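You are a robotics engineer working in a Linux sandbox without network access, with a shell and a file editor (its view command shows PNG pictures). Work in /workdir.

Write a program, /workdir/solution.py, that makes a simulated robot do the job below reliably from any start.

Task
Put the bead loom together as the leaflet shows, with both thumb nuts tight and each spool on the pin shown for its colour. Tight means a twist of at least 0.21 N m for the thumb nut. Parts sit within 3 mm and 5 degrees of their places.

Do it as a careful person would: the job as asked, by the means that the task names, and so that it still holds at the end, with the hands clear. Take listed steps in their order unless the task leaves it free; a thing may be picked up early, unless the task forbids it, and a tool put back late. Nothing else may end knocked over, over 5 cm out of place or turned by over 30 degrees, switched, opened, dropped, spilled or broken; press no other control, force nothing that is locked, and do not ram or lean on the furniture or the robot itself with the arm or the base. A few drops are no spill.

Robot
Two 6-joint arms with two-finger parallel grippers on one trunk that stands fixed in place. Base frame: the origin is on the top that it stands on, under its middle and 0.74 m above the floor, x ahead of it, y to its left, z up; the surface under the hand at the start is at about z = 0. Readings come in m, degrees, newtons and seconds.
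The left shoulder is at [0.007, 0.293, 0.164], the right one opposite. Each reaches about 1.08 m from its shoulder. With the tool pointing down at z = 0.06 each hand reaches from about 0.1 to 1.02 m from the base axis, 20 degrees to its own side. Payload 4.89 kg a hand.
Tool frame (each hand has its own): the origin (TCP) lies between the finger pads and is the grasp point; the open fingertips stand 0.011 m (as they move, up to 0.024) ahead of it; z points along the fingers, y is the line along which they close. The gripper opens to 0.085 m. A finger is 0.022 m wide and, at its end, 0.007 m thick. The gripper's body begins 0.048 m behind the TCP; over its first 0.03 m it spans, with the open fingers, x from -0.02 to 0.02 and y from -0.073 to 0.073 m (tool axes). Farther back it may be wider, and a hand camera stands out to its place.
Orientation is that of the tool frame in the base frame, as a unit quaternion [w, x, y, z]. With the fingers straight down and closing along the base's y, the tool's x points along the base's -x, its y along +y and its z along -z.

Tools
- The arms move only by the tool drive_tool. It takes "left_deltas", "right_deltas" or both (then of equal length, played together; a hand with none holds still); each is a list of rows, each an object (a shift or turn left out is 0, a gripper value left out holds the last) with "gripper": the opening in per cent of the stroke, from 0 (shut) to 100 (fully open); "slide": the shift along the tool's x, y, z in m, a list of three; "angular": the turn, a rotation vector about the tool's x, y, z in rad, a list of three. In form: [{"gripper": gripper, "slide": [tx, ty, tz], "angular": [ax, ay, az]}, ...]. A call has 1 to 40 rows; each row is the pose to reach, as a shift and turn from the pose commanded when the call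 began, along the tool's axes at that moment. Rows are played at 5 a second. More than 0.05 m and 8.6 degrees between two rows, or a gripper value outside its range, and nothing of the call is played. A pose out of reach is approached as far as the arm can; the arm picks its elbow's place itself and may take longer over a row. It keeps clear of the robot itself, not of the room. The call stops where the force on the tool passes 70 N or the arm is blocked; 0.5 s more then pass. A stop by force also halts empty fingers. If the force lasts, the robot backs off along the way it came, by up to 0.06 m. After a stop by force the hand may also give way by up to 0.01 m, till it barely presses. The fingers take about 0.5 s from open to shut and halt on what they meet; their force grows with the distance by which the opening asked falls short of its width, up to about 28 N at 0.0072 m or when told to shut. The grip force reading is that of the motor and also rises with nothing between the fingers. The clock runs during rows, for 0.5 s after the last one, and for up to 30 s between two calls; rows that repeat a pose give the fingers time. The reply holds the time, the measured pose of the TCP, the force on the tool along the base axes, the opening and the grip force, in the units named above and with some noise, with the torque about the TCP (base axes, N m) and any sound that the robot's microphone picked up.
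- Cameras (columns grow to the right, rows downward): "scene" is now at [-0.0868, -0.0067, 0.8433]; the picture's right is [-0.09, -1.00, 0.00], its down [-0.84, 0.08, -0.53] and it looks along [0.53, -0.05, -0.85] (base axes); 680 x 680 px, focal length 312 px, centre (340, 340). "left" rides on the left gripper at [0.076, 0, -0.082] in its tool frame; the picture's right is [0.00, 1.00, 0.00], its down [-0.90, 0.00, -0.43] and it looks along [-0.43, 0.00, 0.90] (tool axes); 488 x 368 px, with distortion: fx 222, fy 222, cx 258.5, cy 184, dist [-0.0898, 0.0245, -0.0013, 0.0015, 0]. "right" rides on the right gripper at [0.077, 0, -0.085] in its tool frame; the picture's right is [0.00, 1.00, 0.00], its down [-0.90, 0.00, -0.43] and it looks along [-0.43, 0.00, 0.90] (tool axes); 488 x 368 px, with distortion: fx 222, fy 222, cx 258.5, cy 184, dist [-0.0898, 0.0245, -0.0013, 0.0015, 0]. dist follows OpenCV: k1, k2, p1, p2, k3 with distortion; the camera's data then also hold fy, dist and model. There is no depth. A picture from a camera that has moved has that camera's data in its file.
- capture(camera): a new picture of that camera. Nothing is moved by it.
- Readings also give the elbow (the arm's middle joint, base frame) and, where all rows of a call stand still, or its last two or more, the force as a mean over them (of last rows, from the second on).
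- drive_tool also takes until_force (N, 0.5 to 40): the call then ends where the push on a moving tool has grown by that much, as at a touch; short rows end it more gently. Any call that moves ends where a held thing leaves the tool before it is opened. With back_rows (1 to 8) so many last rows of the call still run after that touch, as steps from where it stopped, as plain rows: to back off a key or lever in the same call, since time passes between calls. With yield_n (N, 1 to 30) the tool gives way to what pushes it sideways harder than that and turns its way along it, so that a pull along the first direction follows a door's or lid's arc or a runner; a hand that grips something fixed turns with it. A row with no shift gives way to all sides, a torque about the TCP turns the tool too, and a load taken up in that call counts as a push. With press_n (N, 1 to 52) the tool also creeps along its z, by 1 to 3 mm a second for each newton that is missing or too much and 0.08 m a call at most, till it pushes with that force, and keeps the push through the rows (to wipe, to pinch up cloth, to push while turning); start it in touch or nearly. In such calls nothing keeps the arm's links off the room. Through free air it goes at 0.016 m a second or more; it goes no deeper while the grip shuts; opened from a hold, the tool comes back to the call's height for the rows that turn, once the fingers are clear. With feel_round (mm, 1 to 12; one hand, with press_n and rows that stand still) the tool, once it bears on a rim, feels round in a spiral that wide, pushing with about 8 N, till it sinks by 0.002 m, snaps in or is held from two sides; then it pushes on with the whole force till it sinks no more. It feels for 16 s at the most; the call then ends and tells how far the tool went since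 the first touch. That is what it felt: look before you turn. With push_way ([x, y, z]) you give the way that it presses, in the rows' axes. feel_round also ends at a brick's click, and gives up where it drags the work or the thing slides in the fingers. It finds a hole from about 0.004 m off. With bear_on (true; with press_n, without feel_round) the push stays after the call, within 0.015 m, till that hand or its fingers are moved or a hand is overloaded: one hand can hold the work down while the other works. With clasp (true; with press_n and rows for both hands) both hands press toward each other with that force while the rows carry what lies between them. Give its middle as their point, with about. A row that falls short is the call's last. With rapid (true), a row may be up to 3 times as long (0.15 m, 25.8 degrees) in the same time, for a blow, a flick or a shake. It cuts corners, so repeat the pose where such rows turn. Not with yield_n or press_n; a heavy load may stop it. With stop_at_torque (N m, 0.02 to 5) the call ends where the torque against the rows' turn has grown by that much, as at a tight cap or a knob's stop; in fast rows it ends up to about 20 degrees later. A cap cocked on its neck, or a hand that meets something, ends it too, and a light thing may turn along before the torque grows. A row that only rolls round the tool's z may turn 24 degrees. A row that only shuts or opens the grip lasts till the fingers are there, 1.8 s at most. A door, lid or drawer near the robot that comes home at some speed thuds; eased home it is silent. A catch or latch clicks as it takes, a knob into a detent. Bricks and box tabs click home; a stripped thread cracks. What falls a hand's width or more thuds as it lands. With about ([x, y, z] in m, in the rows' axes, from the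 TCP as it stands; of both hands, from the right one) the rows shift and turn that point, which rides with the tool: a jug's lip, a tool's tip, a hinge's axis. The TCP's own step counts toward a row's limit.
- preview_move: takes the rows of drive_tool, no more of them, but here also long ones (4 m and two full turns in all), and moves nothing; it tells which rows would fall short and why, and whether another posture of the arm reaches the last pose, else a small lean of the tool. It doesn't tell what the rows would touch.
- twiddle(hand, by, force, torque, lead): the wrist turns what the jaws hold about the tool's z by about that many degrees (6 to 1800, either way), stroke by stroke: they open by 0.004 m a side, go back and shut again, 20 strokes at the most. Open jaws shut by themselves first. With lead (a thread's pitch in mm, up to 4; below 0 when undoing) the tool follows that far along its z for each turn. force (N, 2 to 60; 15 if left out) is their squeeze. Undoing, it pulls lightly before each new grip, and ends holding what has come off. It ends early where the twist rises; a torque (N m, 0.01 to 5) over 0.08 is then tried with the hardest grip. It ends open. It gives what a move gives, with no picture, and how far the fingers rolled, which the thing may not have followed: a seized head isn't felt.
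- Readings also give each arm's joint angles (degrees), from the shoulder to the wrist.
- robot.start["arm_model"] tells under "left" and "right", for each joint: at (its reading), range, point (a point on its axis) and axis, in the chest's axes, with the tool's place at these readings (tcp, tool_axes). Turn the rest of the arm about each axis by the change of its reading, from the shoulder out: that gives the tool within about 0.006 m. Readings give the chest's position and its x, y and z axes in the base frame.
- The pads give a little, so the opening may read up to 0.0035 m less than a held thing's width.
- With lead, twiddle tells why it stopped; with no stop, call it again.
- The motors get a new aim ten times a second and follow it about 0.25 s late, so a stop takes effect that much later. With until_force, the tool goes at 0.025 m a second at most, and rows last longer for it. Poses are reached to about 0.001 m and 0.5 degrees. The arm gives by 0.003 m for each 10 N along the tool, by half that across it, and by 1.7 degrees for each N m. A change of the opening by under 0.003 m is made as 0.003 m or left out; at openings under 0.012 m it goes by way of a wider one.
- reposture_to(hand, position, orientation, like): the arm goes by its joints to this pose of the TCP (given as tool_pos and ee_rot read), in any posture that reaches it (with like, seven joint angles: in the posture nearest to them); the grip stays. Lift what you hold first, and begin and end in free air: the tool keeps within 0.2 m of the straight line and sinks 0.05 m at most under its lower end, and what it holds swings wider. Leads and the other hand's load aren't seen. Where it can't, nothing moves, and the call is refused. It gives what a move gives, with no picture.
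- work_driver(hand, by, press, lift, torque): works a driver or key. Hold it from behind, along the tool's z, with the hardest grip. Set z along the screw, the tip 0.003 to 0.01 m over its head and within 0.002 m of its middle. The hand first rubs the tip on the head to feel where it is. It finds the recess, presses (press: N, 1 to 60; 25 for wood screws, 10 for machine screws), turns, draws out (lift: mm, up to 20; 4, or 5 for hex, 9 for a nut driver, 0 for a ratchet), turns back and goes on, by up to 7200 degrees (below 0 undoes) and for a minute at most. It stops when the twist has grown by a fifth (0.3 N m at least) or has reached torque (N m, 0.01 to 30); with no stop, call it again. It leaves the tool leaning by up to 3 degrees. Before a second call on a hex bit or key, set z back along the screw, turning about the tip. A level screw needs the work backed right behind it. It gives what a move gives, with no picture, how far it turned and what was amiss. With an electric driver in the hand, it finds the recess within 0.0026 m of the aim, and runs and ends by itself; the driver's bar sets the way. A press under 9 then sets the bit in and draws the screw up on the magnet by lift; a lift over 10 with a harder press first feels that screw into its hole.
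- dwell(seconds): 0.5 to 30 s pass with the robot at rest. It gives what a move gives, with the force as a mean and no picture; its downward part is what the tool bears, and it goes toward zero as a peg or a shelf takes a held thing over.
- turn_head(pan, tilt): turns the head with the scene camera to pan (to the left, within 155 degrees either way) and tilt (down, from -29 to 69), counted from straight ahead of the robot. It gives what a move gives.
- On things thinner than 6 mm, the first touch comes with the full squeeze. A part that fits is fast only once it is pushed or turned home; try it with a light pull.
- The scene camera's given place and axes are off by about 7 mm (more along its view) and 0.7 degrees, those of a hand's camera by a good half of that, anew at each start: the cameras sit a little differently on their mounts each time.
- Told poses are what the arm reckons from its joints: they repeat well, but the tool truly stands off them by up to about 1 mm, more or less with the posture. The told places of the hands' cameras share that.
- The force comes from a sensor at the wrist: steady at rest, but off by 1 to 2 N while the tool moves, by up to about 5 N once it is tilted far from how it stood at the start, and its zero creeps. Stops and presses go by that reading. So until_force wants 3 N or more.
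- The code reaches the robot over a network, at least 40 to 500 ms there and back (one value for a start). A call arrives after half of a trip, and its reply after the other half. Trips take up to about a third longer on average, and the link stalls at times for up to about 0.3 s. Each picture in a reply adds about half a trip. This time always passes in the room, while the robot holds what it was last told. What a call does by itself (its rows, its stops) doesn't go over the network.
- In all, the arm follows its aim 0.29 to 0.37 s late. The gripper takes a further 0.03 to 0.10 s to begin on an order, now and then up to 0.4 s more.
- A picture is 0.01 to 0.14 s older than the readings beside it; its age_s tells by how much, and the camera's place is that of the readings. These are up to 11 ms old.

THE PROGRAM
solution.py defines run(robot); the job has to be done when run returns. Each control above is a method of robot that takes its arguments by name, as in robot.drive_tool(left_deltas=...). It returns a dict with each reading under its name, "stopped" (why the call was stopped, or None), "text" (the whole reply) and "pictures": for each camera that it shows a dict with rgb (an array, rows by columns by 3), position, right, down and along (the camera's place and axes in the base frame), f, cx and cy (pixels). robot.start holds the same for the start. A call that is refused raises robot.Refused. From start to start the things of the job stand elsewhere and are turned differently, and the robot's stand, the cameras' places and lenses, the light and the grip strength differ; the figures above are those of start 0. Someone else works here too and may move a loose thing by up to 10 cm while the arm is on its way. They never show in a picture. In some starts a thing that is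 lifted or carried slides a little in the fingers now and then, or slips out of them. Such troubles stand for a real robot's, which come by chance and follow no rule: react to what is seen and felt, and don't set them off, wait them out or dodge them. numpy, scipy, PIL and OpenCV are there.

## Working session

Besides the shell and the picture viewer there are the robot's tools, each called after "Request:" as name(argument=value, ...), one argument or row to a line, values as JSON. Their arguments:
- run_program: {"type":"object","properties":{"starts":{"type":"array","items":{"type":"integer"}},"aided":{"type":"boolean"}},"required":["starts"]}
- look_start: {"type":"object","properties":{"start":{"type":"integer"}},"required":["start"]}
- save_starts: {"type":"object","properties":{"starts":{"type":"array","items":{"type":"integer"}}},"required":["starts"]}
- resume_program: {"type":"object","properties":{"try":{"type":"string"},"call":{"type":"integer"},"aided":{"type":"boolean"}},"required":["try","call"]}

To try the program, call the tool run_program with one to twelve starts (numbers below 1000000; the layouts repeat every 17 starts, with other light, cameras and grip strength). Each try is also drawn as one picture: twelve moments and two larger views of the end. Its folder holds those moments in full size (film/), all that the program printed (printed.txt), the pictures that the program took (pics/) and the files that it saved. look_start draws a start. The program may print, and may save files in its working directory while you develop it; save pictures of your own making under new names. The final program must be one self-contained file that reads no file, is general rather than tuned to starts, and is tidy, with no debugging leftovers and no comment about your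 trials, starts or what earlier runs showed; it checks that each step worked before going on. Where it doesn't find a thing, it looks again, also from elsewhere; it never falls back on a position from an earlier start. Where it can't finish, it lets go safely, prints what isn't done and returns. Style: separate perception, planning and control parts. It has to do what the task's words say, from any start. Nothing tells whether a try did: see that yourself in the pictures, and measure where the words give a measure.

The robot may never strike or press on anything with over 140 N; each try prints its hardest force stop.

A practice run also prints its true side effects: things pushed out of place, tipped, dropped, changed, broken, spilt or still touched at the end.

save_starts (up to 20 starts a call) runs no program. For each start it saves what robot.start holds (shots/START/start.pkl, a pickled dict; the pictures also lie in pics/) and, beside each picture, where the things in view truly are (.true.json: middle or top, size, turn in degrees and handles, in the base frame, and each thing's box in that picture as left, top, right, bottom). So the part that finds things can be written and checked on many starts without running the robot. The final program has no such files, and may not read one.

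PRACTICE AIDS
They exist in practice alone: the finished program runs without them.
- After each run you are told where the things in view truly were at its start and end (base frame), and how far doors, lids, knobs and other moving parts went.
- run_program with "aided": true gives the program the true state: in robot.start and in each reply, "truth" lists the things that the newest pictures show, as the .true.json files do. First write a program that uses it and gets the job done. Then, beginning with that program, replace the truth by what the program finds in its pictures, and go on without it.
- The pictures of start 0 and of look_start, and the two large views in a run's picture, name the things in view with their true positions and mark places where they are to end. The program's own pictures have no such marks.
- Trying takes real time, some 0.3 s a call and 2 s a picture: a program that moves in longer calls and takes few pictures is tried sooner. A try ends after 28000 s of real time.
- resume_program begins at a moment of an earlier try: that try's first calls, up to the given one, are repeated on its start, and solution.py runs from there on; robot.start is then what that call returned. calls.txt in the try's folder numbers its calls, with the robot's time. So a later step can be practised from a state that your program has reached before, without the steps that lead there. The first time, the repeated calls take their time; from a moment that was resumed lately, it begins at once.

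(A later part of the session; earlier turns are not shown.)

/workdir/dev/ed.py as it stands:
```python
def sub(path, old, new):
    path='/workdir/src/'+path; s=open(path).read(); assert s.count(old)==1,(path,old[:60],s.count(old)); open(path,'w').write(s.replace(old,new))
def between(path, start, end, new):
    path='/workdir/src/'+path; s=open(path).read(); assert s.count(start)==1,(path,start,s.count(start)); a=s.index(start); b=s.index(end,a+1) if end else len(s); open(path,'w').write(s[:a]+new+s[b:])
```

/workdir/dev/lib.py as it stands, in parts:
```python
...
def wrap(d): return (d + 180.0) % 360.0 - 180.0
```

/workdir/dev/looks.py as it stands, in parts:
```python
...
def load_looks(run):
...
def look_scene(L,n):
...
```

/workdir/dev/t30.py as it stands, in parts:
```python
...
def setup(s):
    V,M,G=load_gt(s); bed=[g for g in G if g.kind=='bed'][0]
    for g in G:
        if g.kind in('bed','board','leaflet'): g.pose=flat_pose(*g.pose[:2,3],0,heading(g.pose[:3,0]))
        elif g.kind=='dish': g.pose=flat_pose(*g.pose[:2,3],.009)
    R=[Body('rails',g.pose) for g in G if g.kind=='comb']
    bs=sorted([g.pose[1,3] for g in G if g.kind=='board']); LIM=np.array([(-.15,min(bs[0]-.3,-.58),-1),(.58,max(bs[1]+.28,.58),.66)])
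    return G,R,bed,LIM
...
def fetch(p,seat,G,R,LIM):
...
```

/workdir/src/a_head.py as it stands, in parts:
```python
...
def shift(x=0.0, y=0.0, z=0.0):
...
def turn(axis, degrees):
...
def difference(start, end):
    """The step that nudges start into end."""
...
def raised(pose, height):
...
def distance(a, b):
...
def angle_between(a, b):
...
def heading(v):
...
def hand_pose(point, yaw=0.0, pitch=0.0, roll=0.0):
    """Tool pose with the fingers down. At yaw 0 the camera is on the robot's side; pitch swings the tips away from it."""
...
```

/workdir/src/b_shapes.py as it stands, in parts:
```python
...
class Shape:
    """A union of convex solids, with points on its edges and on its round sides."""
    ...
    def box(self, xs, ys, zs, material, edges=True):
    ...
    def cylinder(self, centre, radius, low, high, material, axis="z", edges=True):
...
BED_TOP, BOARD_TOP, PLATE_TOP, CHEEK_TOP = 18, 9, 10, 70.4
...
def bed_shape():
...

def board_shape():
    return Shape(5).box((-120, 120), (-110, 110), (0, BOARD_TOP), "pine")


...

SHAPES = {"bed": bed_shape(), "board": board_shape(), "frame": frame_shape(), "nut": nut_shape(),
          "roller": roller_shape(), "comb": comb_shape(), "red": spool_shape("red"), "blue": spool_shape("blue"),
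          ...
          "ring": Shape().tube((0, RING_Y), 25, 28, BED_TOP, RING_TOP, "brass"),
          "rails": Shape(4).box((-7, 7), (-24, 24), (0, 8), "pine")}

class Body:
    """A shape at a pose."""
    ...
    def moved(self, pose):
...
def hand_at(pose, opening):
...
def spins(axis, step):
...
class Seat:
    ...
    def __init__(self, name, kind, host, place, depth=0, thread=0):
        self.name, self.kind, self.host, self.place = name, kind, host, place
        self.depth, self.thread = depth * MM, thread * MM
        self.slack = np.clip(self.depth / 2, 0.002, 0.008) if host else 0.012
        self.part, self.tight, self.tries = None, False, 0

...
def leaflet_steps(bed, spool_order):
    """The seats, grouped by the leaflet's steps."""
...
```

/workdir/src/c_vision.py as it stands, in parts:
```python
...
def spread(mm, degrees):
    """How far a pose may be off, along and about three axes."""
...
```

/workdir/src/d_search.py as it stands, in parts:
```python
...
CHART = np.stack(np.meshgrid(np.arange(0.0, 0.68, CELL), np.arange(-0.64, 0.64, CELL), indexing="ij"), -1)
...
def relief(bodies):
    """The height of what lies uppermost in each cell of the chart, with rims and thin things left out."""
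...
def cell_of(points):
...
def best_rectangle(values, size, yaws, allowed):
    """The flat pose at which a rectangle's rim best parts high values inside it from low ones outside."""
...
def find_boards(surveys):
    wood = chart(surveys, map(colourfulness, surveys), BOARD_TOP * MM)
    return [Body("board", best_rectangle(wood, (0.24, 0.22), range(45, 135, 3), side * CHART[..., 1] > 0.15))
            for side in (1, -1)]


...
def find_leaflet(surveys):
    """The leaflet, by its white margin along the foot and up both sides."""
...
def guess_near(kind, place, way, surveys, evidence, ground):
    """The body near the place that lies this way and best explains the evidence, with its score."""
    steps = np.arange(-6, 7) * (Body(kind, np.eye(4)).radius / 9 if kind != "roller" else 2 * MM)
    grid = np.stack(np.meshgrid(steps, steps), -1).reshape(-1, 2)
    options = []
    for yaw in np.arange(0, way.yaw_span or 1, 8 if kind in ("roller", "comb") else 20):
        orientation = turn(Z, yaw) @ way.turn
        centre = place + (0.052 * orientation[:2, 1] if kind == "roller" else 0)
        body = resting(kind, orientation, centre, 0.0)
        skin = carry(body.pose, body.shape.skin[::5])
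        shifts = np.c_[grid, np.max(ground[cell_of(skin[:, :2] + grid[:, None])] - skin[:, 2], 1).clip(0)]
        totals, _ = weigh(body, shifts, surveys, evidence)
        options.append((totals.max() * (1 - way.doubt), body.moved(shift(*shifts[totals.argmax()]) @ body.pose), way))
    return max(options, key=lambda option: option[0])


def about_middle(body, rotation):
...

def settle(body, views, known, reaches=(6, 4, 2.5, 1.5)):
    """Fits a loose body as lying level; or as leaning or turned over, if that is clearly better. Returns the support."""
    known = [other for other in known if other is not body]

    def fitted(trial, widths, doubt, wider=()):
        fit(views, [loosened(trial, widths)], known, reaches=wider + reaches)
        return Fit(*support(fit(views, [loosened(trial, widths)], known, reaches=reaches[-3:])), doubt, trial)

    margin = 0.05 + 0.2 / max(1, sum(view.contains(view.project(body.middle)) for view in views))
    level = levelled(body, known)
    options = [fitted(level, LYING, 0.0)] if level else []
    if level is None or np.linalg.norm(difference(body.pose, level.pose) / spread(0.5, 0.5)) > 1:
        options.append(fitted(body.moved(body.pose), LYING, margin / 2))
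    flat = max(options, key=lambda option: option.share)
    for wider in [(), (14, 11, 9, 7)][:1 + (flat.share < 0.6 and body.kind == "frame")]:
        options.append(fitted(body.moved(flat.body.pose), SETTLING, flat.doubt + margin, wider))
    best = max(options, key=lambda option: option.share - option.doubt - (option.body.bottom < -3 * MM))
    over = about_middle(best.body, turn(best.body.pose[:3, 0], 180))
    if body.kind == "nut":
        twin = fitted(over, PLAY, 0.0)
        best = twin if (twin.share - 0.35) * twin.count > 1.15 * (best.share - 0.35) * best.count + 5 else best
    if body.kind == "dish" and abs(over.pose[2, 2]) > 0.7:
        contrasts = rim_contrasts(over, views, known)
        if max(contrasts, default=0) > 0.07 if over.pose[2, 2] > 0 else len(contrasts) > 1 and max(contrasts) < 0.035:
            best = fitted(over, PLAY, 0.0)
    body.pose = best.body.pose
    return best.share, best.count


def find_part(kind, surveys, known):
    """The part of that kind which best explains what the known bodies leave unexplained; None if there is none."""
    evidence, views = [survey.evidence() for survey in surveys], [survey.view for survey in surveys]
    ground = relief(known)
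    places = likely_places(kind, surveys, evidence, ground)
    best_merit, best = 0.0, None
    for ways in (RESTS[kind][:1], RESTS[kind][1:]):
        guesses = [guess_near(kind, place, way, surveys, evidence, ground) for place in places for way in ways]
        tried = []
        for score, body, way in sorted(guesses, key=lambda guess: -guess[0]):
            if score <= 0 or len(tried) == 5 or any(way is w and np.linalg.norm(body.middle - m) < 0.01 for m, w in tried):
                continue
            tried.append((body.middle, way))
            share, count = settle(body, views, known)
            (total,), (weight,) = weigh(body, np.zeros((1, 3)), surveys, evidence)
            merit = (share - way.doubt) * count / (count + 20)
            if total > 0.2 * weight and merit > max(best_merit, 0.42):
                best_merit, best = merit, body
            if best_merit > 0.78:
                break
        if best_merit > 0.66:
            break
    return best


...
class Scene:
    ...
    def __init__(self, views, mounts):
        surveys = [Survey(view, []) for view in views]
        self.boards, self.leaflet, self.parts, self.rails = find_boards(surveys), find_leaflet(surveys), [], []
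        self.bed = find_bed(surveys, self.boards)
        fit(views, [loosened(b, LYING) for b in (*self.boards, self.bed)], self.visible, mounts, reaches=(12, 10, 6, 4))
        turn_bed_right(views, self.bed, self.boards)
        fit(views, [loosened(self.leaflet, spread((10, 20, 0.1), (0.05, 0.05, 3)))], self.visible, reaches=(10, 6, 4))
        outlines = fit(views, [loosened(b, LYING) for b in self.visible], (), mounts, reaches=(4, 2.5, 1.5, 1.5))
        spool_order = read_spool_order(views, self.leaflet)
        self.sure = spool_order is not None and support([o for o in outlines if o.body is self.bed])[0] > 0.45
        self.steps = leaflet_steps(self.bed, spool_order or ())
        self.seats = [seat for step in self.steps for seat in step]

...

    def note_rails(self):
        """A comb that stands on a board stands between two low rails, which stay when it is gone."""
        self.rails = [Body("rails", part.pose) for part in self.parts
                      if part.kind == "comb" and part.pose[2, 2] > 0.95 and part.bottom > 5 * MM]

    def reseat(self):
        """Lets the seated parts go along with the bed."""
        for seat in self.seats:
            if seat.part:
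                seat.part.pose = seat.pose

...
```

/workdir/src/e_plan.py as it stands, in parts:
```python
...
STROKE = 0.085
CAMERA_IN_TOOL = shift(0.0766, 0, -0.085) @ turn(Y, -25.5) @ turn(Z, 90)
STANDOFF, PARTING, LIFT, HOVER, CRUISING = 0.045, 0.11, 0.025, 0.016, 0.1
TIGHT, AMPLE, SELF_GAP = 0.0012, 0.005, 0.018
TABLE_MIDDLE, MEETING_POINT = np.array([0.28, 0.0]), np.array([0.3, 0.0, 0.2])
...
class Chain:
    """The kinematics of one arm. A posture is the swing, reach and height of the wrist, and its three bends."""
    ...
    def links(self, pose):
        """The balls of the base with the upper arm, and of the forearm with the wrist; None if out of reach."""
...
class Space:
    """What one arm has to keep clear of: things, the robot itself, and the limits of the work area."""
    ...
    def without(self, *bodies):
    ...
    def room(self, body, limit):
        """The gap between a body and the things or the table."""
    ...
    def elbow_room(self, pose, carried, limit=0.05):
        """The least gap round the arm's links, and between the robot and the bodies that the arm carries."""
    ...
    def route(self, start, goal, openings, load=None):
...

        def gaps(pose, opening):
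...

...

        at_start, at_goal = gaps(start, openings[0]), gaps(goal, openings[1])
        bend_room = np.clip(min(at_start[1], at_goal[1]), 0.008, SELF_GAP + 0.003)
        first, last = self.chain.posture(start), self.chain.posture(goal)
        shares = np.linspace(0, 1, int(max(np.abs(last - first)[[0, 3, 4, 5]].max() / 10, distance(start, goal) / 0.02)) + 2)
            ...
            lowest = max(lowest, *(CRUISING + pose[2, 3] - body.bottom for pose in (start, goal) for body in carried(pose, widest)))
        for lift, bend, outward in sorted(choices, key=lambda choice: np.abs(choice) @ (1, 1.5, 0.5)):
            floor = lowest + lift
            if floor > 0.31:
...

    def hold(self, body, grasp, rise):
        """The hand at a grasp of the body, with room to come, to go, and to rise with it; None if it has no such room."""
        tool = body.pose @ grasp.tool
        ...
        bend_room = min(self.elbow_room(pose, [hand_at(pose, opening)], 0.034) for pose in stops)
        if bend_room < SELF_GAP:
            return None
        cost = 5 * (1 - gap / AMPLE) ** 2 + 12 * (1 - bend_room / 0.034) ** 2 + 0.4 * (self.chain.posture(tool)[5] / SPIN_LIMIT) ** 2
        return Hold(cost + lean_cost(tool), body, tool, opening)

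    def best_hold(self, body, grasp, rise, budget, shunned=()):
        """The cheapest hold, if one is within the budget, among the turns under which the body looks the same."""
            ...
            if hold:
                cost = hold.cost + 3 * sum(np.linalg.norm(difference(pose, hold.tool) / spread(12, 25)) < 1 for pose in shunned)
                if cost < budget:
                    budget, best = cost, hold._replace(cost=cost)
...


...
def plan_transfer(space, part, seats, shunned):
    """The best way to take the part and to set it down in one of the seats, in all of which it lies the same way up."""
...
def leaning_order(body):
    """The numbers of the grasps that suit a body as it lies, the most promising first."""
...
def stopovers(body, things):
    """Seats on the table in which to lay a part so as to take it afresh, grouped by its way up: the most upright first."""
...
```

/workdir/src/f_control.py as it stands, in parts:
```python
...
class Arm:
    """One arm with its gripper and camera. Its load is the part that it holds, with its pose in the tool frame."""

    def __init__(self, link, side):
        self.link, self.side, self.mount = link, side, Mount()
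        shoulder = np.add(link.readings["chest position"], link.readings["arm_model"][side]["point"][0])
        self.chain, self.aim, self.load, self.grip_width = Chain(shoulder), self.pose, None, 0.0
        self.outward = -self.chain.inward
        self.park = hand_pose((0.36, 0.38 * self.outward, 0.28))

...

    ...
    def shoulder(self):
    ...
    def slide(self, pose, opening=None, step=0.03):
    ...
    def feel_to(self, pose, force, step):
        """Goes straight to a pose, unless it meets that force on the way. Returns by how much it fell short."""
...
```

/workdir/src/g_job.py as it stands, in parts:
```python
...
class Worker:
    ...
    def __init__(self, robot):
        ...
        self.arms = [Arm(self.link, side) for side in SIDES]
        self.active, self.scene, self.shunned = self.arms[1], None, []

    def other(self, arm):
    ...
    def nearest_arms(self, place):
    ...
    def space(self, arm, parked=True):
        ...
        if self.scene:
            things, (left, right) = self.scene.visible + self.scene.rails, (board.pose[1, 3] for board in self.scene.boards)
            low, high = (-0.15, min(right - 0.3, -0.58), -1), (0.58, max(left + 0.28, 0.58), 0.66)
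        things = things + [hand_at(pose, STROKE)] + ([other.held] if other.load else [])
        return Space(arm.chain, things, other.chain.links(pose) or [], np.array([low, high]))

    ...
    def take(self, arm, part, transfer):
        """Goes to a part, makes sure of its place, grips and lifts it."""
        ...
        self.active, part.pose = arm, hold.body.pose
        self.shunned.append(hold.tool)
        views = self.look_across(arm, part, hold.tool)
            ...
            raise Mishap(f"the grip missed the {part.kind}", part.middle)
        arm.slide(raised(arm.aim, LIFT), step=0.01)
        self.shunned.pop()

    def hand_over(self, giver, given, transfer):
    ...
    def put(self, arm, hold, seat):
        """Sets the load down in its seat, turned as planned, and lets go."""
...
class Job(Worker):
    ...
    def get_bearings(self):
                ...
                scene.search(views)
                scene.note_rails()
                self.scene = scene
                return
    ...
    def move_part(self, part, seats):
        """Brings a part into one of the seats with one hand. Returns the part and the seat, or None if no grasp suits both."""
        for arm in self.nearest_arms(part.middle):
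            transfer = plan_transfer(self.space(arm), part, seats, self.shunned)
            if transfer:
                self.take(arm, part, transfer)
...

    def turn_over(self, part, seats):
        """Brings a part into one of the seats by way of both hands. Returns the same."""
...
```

View /tmp/a.png

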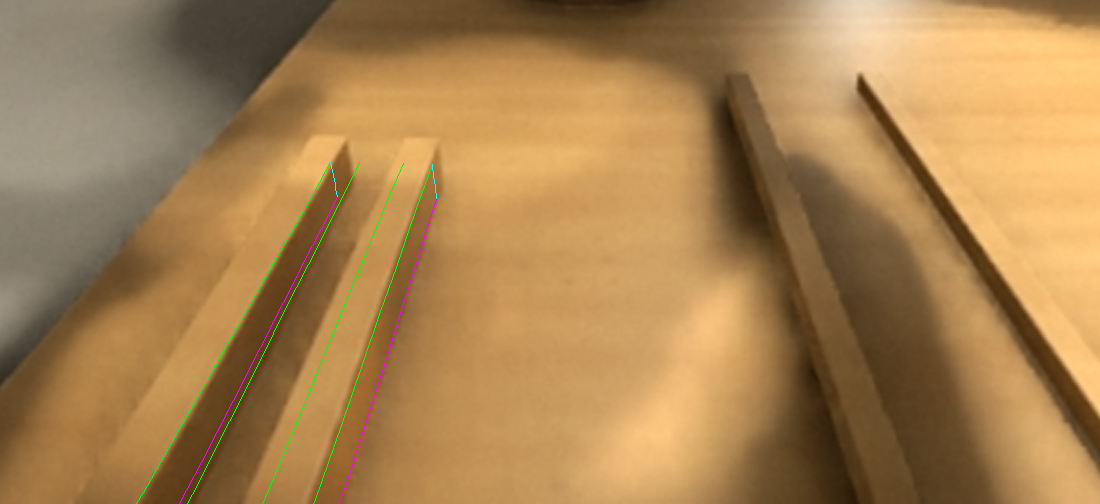

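```bash
cd /workdir; cp -r src /tmp/src_017; cat > /tmp/e4.py <<'E'
exec(open('/workdir/dev/ed.py').read())
sub('b_shapes.py','''def board_shape():
    return Shape(5).box((-120, 120), (-110, 110), (0, BOARD_TOP), "pine")
''','''def board_shape(side):
    """A parts board, with the two rails for a comb along its outer edge."""
    shape = Shape(5).box((-120, 120), (-110, 110), (0, BOARD_TOP), "pine")
    for middle in (84.4 * side, 95.6 * side):
        shape.box((middle - 2.4, middle + 2.4), (-65, -15), (BOARD_TOP, BOARD_TOP + 6.5), "pine")
    return shape
''')
sub('b_shapes.py','''SHAPES = {"bed": bed_shape(), "board": board_shape(), "frame"''','''SHAPES = {"bed": bed_shape(), "frame"''')
sub('b_shapes.py','''          "rails": Shape(4).box((-7, 7), (-24, 24), (0, 8), "pine")}''','''          "collar": Shape(12).cylinder((0, 0), 104, 32, 80, "robot")}''')
sub('d_search.py','''    return [Body("board", best_rectangle(wood, (0.24, 0.22), range(45, 135, 3), side * CHART[..., 1] > 0.15))
''','''    return [Body("board", best_rectangle(wood, (0.24, 0.22), range(45, 135, 3), side * CHART[..., 1] > 0.15), board_shape(side))
''')
sub('d_search.py','''        self.boards, self.leaflet, self.parts, self.rails = find_boards(surveys), find_leaflet(surveys), [], []
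''','''        self.boards, self.leaflet, self.parts = find_boards(surveys), find_leaflet(surveys), []
''')
between('d_search.py','    def note_rails(self):','    def reseat(self):','')
sub('d_search.py','''def settle(body, views, known, reaches=(6, 4, 2.5, 1.5)):
''','''def unlikeliness(body, known):
    """A charge for a pose in which a body hangs in the air or sinks into the table."""
    afloat = min([body.bottom] + [body.gap(other, 0.02) for other in known])
    return 15 * max(afloat - 3 * MM, 0) + (body.bottom < -3 * MM)


def settle(body, views, known, reaches=(6, 4, 2.5, 1.5)):
''')
sub('d_search.py','''key=lambda option: option.share - option.doubt - (option.body.bottom < -3 * MM))''','''key=lambda option: option.share - option.doubt - unlikeliness(option.body, known))''')
sub('b_shapes.py','''if host else 0.012''','''if host else 0.03''')

# planning
sub('e_plan.py','''        at_start, at_goal = gaps(start, openings[0]), gaps(goal, openings[1])
        bend_room = np.clip(min(at_start[1], at_goal[1]), 0.008, SELF_GAP + 0.003)
''','''        at_start, at_goal = gaps(start, openings[0]), gaps(goal, openings[1])
        bend_rooms = np.unique(np.clip([min(at_start[1], at_goal[1]), 0], LEAST_SELF_GAP, SELF_GAP + 0.003))[::-1]
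''')
sub('e_plan.py','''        for lift, bend, outward in sorted(choices, key=lambda choice: np.abs(choice) @ (1, 1.5, 0.5)):
''','''        choices = sorted(choices, key=lambda choice: np.abs(choice) @ (1, 1.5, 0.5))
        for bend_room, (lift, bend, outward) in itertools.product(bend_rooms, choices):
''')
sub('e_plan.py','''TIGHT, AMPLE, SELF_GAP = 0.0012, 0.005, 0.018''','''TIGHT, AMPLE, SELF_GAP, LEAST_SELF_GAP = 0.0012, 0.005, 0.018, 0.008''')
sub('e_plan.py','''    def hold(self, body, grasp, rise):
''','''    def lets_pass(self, bodies, offsets):
        """Whether bodies can be shifted by each of the offsets, just clear of what they lie on, without meeting anything."""
        def gap(body, thing, offset):
            return body.moved(shift(*(offset + SKIM * Z)) @ body.pose).gap(thing, 0.002)

        return all(gap(body, thing, offset) >= min(gap(body, thing, 0), 0.001) - 0.0015
                   for body, thing in itertools.product(bodies, self.things) for offset in offsets)

    def way_out(self, bodies):
        """The least shift aside after which bodies can rise past whatever overhangs them."""
        asides = [np.zeros(3)] + [size * spin[:3, 0] for size in (0.008, 0.016, 0.03) for spin in spins(Z, 45)]
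        return next((aside for aside in asides if self.lets_pass(bodies, [aside / 2, *np.linspace(aside, aside + LIFT * Z, 5)])), asides[0])

    def hold(self, body, grasp, rise):
''')
sub('e_plan.py','''STANDOFF, PARTING, LIFT, HOVER, CRUISING = 0.045, 0.11, 0.025, 0.016, 0.1''','''STANDOFF, PARTING, SKIM, LIFT, HOVER, CRUISING = 0.045, 0.11, 0.0015, 0.025, 0.016, 0.1''')
sub('e_plan.py','''        if bend_room < SELF_GAP:
            return None
''','''        if bend_room < SELF_GAP or self.elbow_room(raised(tool, CRUISING), [], SELF_GAP) < LEAST_SELF_GAP:
            return None
''')
sub('e_plan.py','''                cost = hold.cost + 3 * sum(np.linalg.norm(difference(pose, hold.tool) / spread(12, 25)) < 1 for pose in shunned)
''','''                cost = hold.cost + sum(3 if np.linalg.norm(difference(pose, hold.tool) / spread(12, 25)) < 1 else 1
                                       for pose in shunned if distance(pose, hold.tool) < 0.03)
''')

# control
sub('f_control.py','''        self.outward = -self.chain.inward
''','''        self.outward, self.shunned = -self.chain.inward, []
        self.collar = Body("collar", shift(*shoulder[:2], 0))
''')
sub('f_control.py','''    """One arm with its gripper and camera. Its load is the part that it holds, with its pose in the tool frame."""
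''','''    """One arm with its gripper and camera.

    Its load is the part that it holds, with its pose in the tool frame. It shuns the poses at which it failed to take a part.
    """
''')
sub('g_job.py','''        self.active, self.scene, self.shunned = self.arms[1], None, []''','''        self.active, self.scene = self.arms[1], None''')
sub('g_job.py','''self.scene.visible + self.scene.rails, (board''','''self.scene.visible, (board''')
sub('g_job.py','''        things = things + [hand_at(pose, STROKE)] + ([other.held]''','''        things = things + [arm.collar, other.collar, hand_at(pose, STROKE)] + ([other.held]''')
sub('g_job.py','''        self.shunned.append(hold.tool)''','''        arm.shunned.append(hold.tool)''')
sub('g_job.py','''        arm.slide(raised(arm.aim, LIFT), step=0.01)
        self.shunned.pop()
''','''        aside = self.space(arm).way_out([arm.hand, arm.held])
        if aside.any():
            arm.slide(raised(arm.aim, SKIM))
            arm.feel_to(shift(*aside) @ arm.pose, 5, 3 * MM)
        arm.slide(raised(arm.aim, LIFT), step=0.01)
        arm.shunned.pop()
''')
sub('g_job.py','''                scene.note_rails()
''','')
between('g_job.py','''        for arm in self.nearest_arms(part.middle):
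            transfer = plan_transfer(''','''    def turn_over''','''        options = []
        for arm in self.nearest_arms(part.middle):
            if not options or options[0][0] > 3:
                transfer = plan_transfer(self.space(arm), part, seats, arm.shunned)
                options += [(transfer.cost + 2 * len(options), arm, transfer)] if transfer else []
        if not options:
            return None
        _, arm, transfer = min(options, key=lambda option: option[0])
        self.take(arm, part, transfer)
        return self.put(arm, transfer.put, transfer.seat), transfer.seat

''')
sub('g_job.py','''part, seats, self.shunned)
            if transfers:''','''part, seats, arm.shunned)
            if transfers:''')
E
python3 /tmp/e4.py; cat >> dev/lib.py <<'E'
_BS={1:board_shape(1),-1:board_shape(-1)}
_bi=Body.__init__
def _binit(self,kind,pose,shape=None):
    if kind=='board' and shape is None:
        if np.sin(np.radians(heading(pose[:3,0])))<0: pose=pose@turn(Z,180)
        shape=_BS[1 if pose[1,3]>0 else -1]
    _bi(self,kind,pose,shape)
Body.__init__=_binit
E
python3 /tmp/t38.py; python3 /tmp/t37.py; dev/build.sh; python3 dev/names.py; sed -i "s/R=\[Body('rails',g.pose) for g in G if g.kind=='comb'\]/R=[Body('collar',shift(.06,y,0)) for y in (-.42,.42)]/" dev/t30.py; cat dev/t16.py
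```

```text
[333.9 480.   24.3] -174 0 -> [335.8 480.7  24.3] -180 0 (0.6318351626396179, 419)
[346.4 479.1  24.3] 178 0 -> [347.5 480.7  24.3] -180 0 (0.4004577696323395, 360)
[338.8 489.9  11.4] 2 90 -> [337.1 495.    8.1] -2 99 (0.6233579516410828, 105)
[335.8 480.7  24.3]
[335.  480.   24.7] 180 0 -> [335.8 480.7  24.3] -180 0 (0.6342102885246277, 419)
0 180.0 [  5.79   0.22   0.2    3.91   9.15 114.65] [ 24.97   0.24   0.16  -0.     0.   -24.97] True
30 -150.0 [  5.79   0.22   0.2    3.91   9.15 114.65] [24.97  0.24  0.16 -0.    0.    5.03] True
60 -120.00000000000001 [  5.79   0.22   0.2    3.91   9.15 114.65] [24.97  0.24  0.16 -0.    0.   35.03] True
-30 150.0 [  5.79   0.22   0.2    3.91   9.15 114.65] [ 24.97   0.24   0.16  -0.    -0.   -54.97] True
[] 0.05
[('bed', 42), ('nut', 35), ('frame', 34)] 0.029341156174336414
2123 solution.py
unused ['run']
unused methods []
exec(open('/workdir/dev/lib.py').read()); exec(open('/workdir/dev/data.py').read())
ch={1:Chain(np.array([.06,.42,.164])),-1:Chain(np.array([.06,-.42,.164]))}
for s in map(int,sys.argv[1:]):
    V,M,G=load_gt(s); bed=[g for g in G if g.kind=='bed'][0]
    for g in G:
        if g.kind in('bed','board','leaflet'): g.pose=flat_pose(*g.pose[:2,3],0,heading(g.pose[:3,0]))
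        elif g.kind=='dish': g.pose=flat_pose(*g.pose[:2,3],.009)
    G+=[Body('rails',g.pose) for g in G if g.kind=='comb']
    bs=sorted([g.pose[1,3] for g in G if g.kind=='board']); LIM=np.array([(-.15,bs[0]-.31,-1),(.58,bs[1]+.28,.66)])
    e=1 if bed.pose[1,0]>0 else -1
    out=[]
    for kind in('frame','nut','roller','comb','blue','red','dish'):
        ps=sorted([g for g in G if g.kind==kind],key=lambda g:-g.middle[1])
        for p,end in zip(ps,(e,-e)):
            F=bed.pose@flat_pose(end*.115,0,.018,90-90*end)
            pose,depth={'frame':(F,.019),'nut':(F@shift(-.03,0,.016),.003),'roller':(F@shift(.032,0,.05),.024),'comb':(F@shift(.007,0,.054),.0164),'blue':(bed.pose@shift(.038,.036,.036),.03),'red':(bed.pose@shift(-.038,.036,.036),.03),'dish':(bed.pose@shift(0,-.0245,.018),.006)}[kind]
            sg=1 if p.middle[1]>0 else -1; park=hand_pose((.36,-.38*sg,.28))
            sp=Space(ch[sg],G+[hand_at(park,.085)],ch[-sg].links(park),LIM)
            t=time.time(); tr=plan_transfer(sp,p,pose,depth+HOVER,[]); t=time.time()-t
            if tr is None: out.append('%s NONE %.1fs'%(kind,t))
            else:
                sp=sp.without(p); t1=time.time()
                r=sp.route(raised(tr.take.tool,LIFT),raised(tr.put.tool,depth+HOVER),tr.grasp.width,Body(kind,inverse(tr.grasp.tool))); t1=time.time()-t1
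                if tr.cost>1.5 or t+t1>2 or r is None: out.append('%s c%.1f g%.1f lean %.0f/%.0f op%.0f %.1fs+%.1f%s'%(kind,tr.cost,tr.grasp.cost,angle_between(tr.take.tool[:3,2],-Z),angle_between(tr.put.tool[:3,2],-Z),(tr.take.opening-tr.grasp.width)*500,t,t1,' NOROUTE' if r is None else ''))
            p.pose=pose if kind!='nut' else raised(pose,-.006)
    print(s,' | '.join(out))
```

```bash
cd /workdir; cat > /tmp/e5.py <<'E'
exec(open('/workdir/dev/ed.py').read())
sub('d_search.py','''    ground = relief(known)
    places''','''    ground, floor = relief(known), relief([body for body in known if body.kind in ("bed", "board")])
    places''')
sub('d_search.py','''            if total > 0.2 * weight and merit > max(best_merit, 0.42):''','''            if total > 0.2 * weight and merit > max(best_merit, 0.42) and body.middle[2] > floor[cell_of(body.middle)]:''')
E
python3 /tmp/e5.py; cat > dev/t16.py <<'E'
# offline: plan all standard transfers of the given layouts
import sys; A=sys.argv[1:]; sys.argv=['x','0','0']; exec(open('/workdir/dev/t30.py').read())
for s in map(int,A):
    G,R,bed,LIM=setup(s); used=[]; out=[]
    for seat in [x for st in leaflet_steps(bed,('red','blue')) for x in st]:
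        side=np.sign(seat.pose[1,3]-bed.pose[1,3]); p=max([g for g in G if g.kind==seat.kind and g not in used],key=lambda g:side*g.middle[1]); used.append(p)
        sp=space(1 if p.middle[1]>0 else -1,G+R,LIM).without(p); wo=sp.way_out([p])
        t=time.time(); ok,log=fetch(p,seat,G,R,LIM); t=time.time()-t; log=' + '.join(log)
        if not ok or '+' in log or 'NO' in log or t>8 or wo.any() or int(log.split(' c')[1].split()[0])>2: out.append('%s: %s %s%.0fs'%(seat.name,log,'aside %s '%(wo[:2]*1000).round() if wo.any() else '',t))
        seat.part=p; seat.tight=True; p.pose=seat.pose
    print(s,' | '.join(out),flush=True)
E
(python3 dev/t16.py 0 1 2 3 4 5 6 7 > /tmp/p1.txt 2>&1 & python3 dev/t16.py 8 9 10 11 12 14 15 16 > /tmp/p2.txt 2>&1; wait); cat /tmp/p1.txt /tmp/p2.txt
```

```text
0 left roller: L c4 w23 14/15>(120,228)t0 + L c1 w22 15/15 28s | bead dish: R c4 w48 30/30>(124,-232)t0 + R c2 w48 15/15 11s
1 bead dish: R c4 w48 15/15 2s
2 
3 left roller: L c5 w22 15/0 2s
4 blue spool: L c8 w27 45/45 6s | bead dish: R c4 w48 30/30>(288,112)t0 + L c1 w48 0/0 9s
5 
6 blue spool: L c4 w27 30/30 3s | bead dish: R c4 w48 15/15 2s
7 right roller: R c3 w23 1/0>(328,-12)t0 + R c0 w22 0/0 21s | red spool: R c4 w27 31/30 4s | blue spool: L c4 w27 30/30 4s | bead dish: NONE unless board aside [8. 0.] 9s
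8 
9 blue spool: L c3 w27 15/15 3s
10 
11 left roller: L c8 w22 29/30 aside [16.  0.] 3s | bead dish: R c3 w48 15/15 2s
12 left thumb nut: HANDR c0 w28/28 14/0 air [ -18.   33. -121.] [-18. -33.  31.] .xx. 5s + L c0 w28 0/0 8s | bead dish: R c4 w48 30/30>(124,-232)t0 + R c2 w48 15/15 9s
14 bead dish: R c4 w48 30/30>(120,-232)t0 + R c2 w48 15/15 10s
15 blue spool: L c8 w27 30/60 5s
16 
```

```bash
cd /workdir; cat > /tmp/t40.py <<'E'
import sys; sys.argv=['x','0','0']; exec(open('/workdir/dev/t30.py').read())
G,R,bed,LIM=setup(7); d=[g for g in G if g.kind=='dish'][0]; G=[g for g in G if g.kind in('dish','board','bed','leaflet')]; sp=space(-1,G+R,LIM).without(d); print(d.middle)
for lean in (30,45,60):
  for yaw in (-15,0,15):
    for g in GRASPS['dish']:
        for s in SYMMETRIES['dish']:
            T=d.pose@s@g.tool
            if g.width>.04 and abs(g.cost-.35)<.01 and abs(angle_between(T[:3,2],-Z)-lean)<1 and abs(wrap(heading(-T[:3,2])-yaw))<7.5:
                print(lean,yaw,'x%.0f'%heading(T[:3,0]),'room %.1f'%(1000*sp.room(hand_at(T,.056),.02)),['%.0f'%(1000*sp.elbow_room(P,[hand_at(P,.06)])) for P in (T,raised(T,.025),raised(T,.06),raised(T,.1))],'%.0f'%(1000*sp.elbow_room(raised(T,.1),[])),sp.hold(d,g._replace(tool=s@g.tool),LIFT) is not None)
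E
python3 /tmp/t40.py | uniq
```

```text
[ 0.1802 -0.4227  0.019 ]
30 -15 x-15 room 5.3 ['17', '4', '8', '-2'] 50 False
30 -15 x165 room 5.3 ['-21', '-11', '8', '-2'] 50 False
30 -15 x-15 room 5.3 ['17', '4', '8', '-2'] 50 False
30 0 x-0 room 5.9 ['21', '8', '10', '1'] 50 False
30 0 x-180 room 5.9 ['-15', '-7', '10', '1'] 50 False
30 0 x180 room 5.9 ['-15', '-7', '10', '1'] 50 False
30 0 x0 room 5.9 ['21', '8', '10', '1'] 50 False
30 15 x15 room 4.5 ['19', '9', '7', '0'] 50 False
30 15 x-165 room 4.5 ['-12', '-6', '7', '0'] 50 False
30 15 x15 room 4.5 ['19', '9', '7', '0'] 50 False
45 -15 x-15 room 3.3 ['18', '20', '20', '7'] 50 True
45 -15 x165 room 3.3 ['6', '20', '20', '7'] 50 False
45 -15 x-15 room 3.3 ['18', '20', '20', '7'] 50 True
45 0 x-0 room 3.3 ['20', '22', '23', '10'] 50 True
45 0 x-180 room 3.3 ['9', '22', '23', '10'] 50 False
45 0 x180 room 3.3 ['9', '22', '23', '10'] 50 False
45 0 x0 room 3.3 ['20', '22', '23', '10'] 50 True
45 15 x15 room 3.3 ['17', '19', '19', '10'] 50 False
45 15 x-165 room 3.3 ['11', '19', '19', '10'] 50 False
45 15 x15 room 3.3 ['17', '19', '19', '10'] 50 False
60 -15 x-15 room -12.5 ['-1000', '-1000', '-1000', '-1000'] -1000 False
60 -15 x165 room 1.3 ['27', '28', '23', '6'] 50 False
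60 -15 x-15 room -12.5 ['-1000', '-1000', '-1000', '-1000'] -1000 False
60 0 x-0 room -12.5 ['30', '30', '26', '8'] 50 False
60 0 x-180 room 1.3 ['30', '30', '26', '8'] 50 False
60 0 x180 room 1.3 ['30', '30', '26', '8'] 50 False
60 0 x0 room -12.5 ['30', '30', '26', '8'] 50 False
60 15 x15 room -12.5 ['25', '27', '22', '11'] 50 False
60 15 x-165 room 1.3 ['25', '27', '22', '11'] 50 False
60 15 x15 room -12.5 ['25', '27', '22', '11'] 50 False
```

```bash
cd /workdir; cat > /tmp/t41.py <<'E'
exec(open('/workdir/dev/looks.py').read())
L=load_looks('017_start41'); v,K,_=look_scene(L,436); ch=Chain(np.array([.06,-.42,.164])); oc=Chain(np.array([.06,.42,.164])); park=hand_pose((.36,.38,.28))
sp=Space(ch,K+[hand_at(park,.085),Body('collar',shift(.06,-.42,0))],oc.links(park),np.array([(-.15,-.66,-1),(.58,.58,.66)])); d=[b for b in K if b.kind=='dish'][0]
seats=stopovers(d,K)[0]; print([s.pose[:2,3] for s in seats]); tr=plan_transfer(sp,d,seats,[]); print(tr and (tr.cost,tr.seat.pose[:2,3]))
sp=sp.without(d)
for n in itertools.islice(leaning_order(d),60):
    g=GRASPS['dish'][n]; h=sp.best_hold(d,g,LIFT,30)
    if h:
        print(n,g.cost,'take %.1f'%h.cost,'%.0f'%angle_between(h.tool[:3,2],-Z),[(lambda p:p and round(p.cost,1))(sp.best_hold(d.moved(s.pose),g,HOVER,30)) for s in seats])
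E
python3 /tmp/t41.py
```

```text
[array([ 0.124, -0.184])]
(np.float64(13.407954717105037), array([ 0.124, -0.184]))
71 0.35 take 7.0 45 [np.float64(6.1)]
40 0.35 take 7.0 45 [np.float64(6.1)]
```

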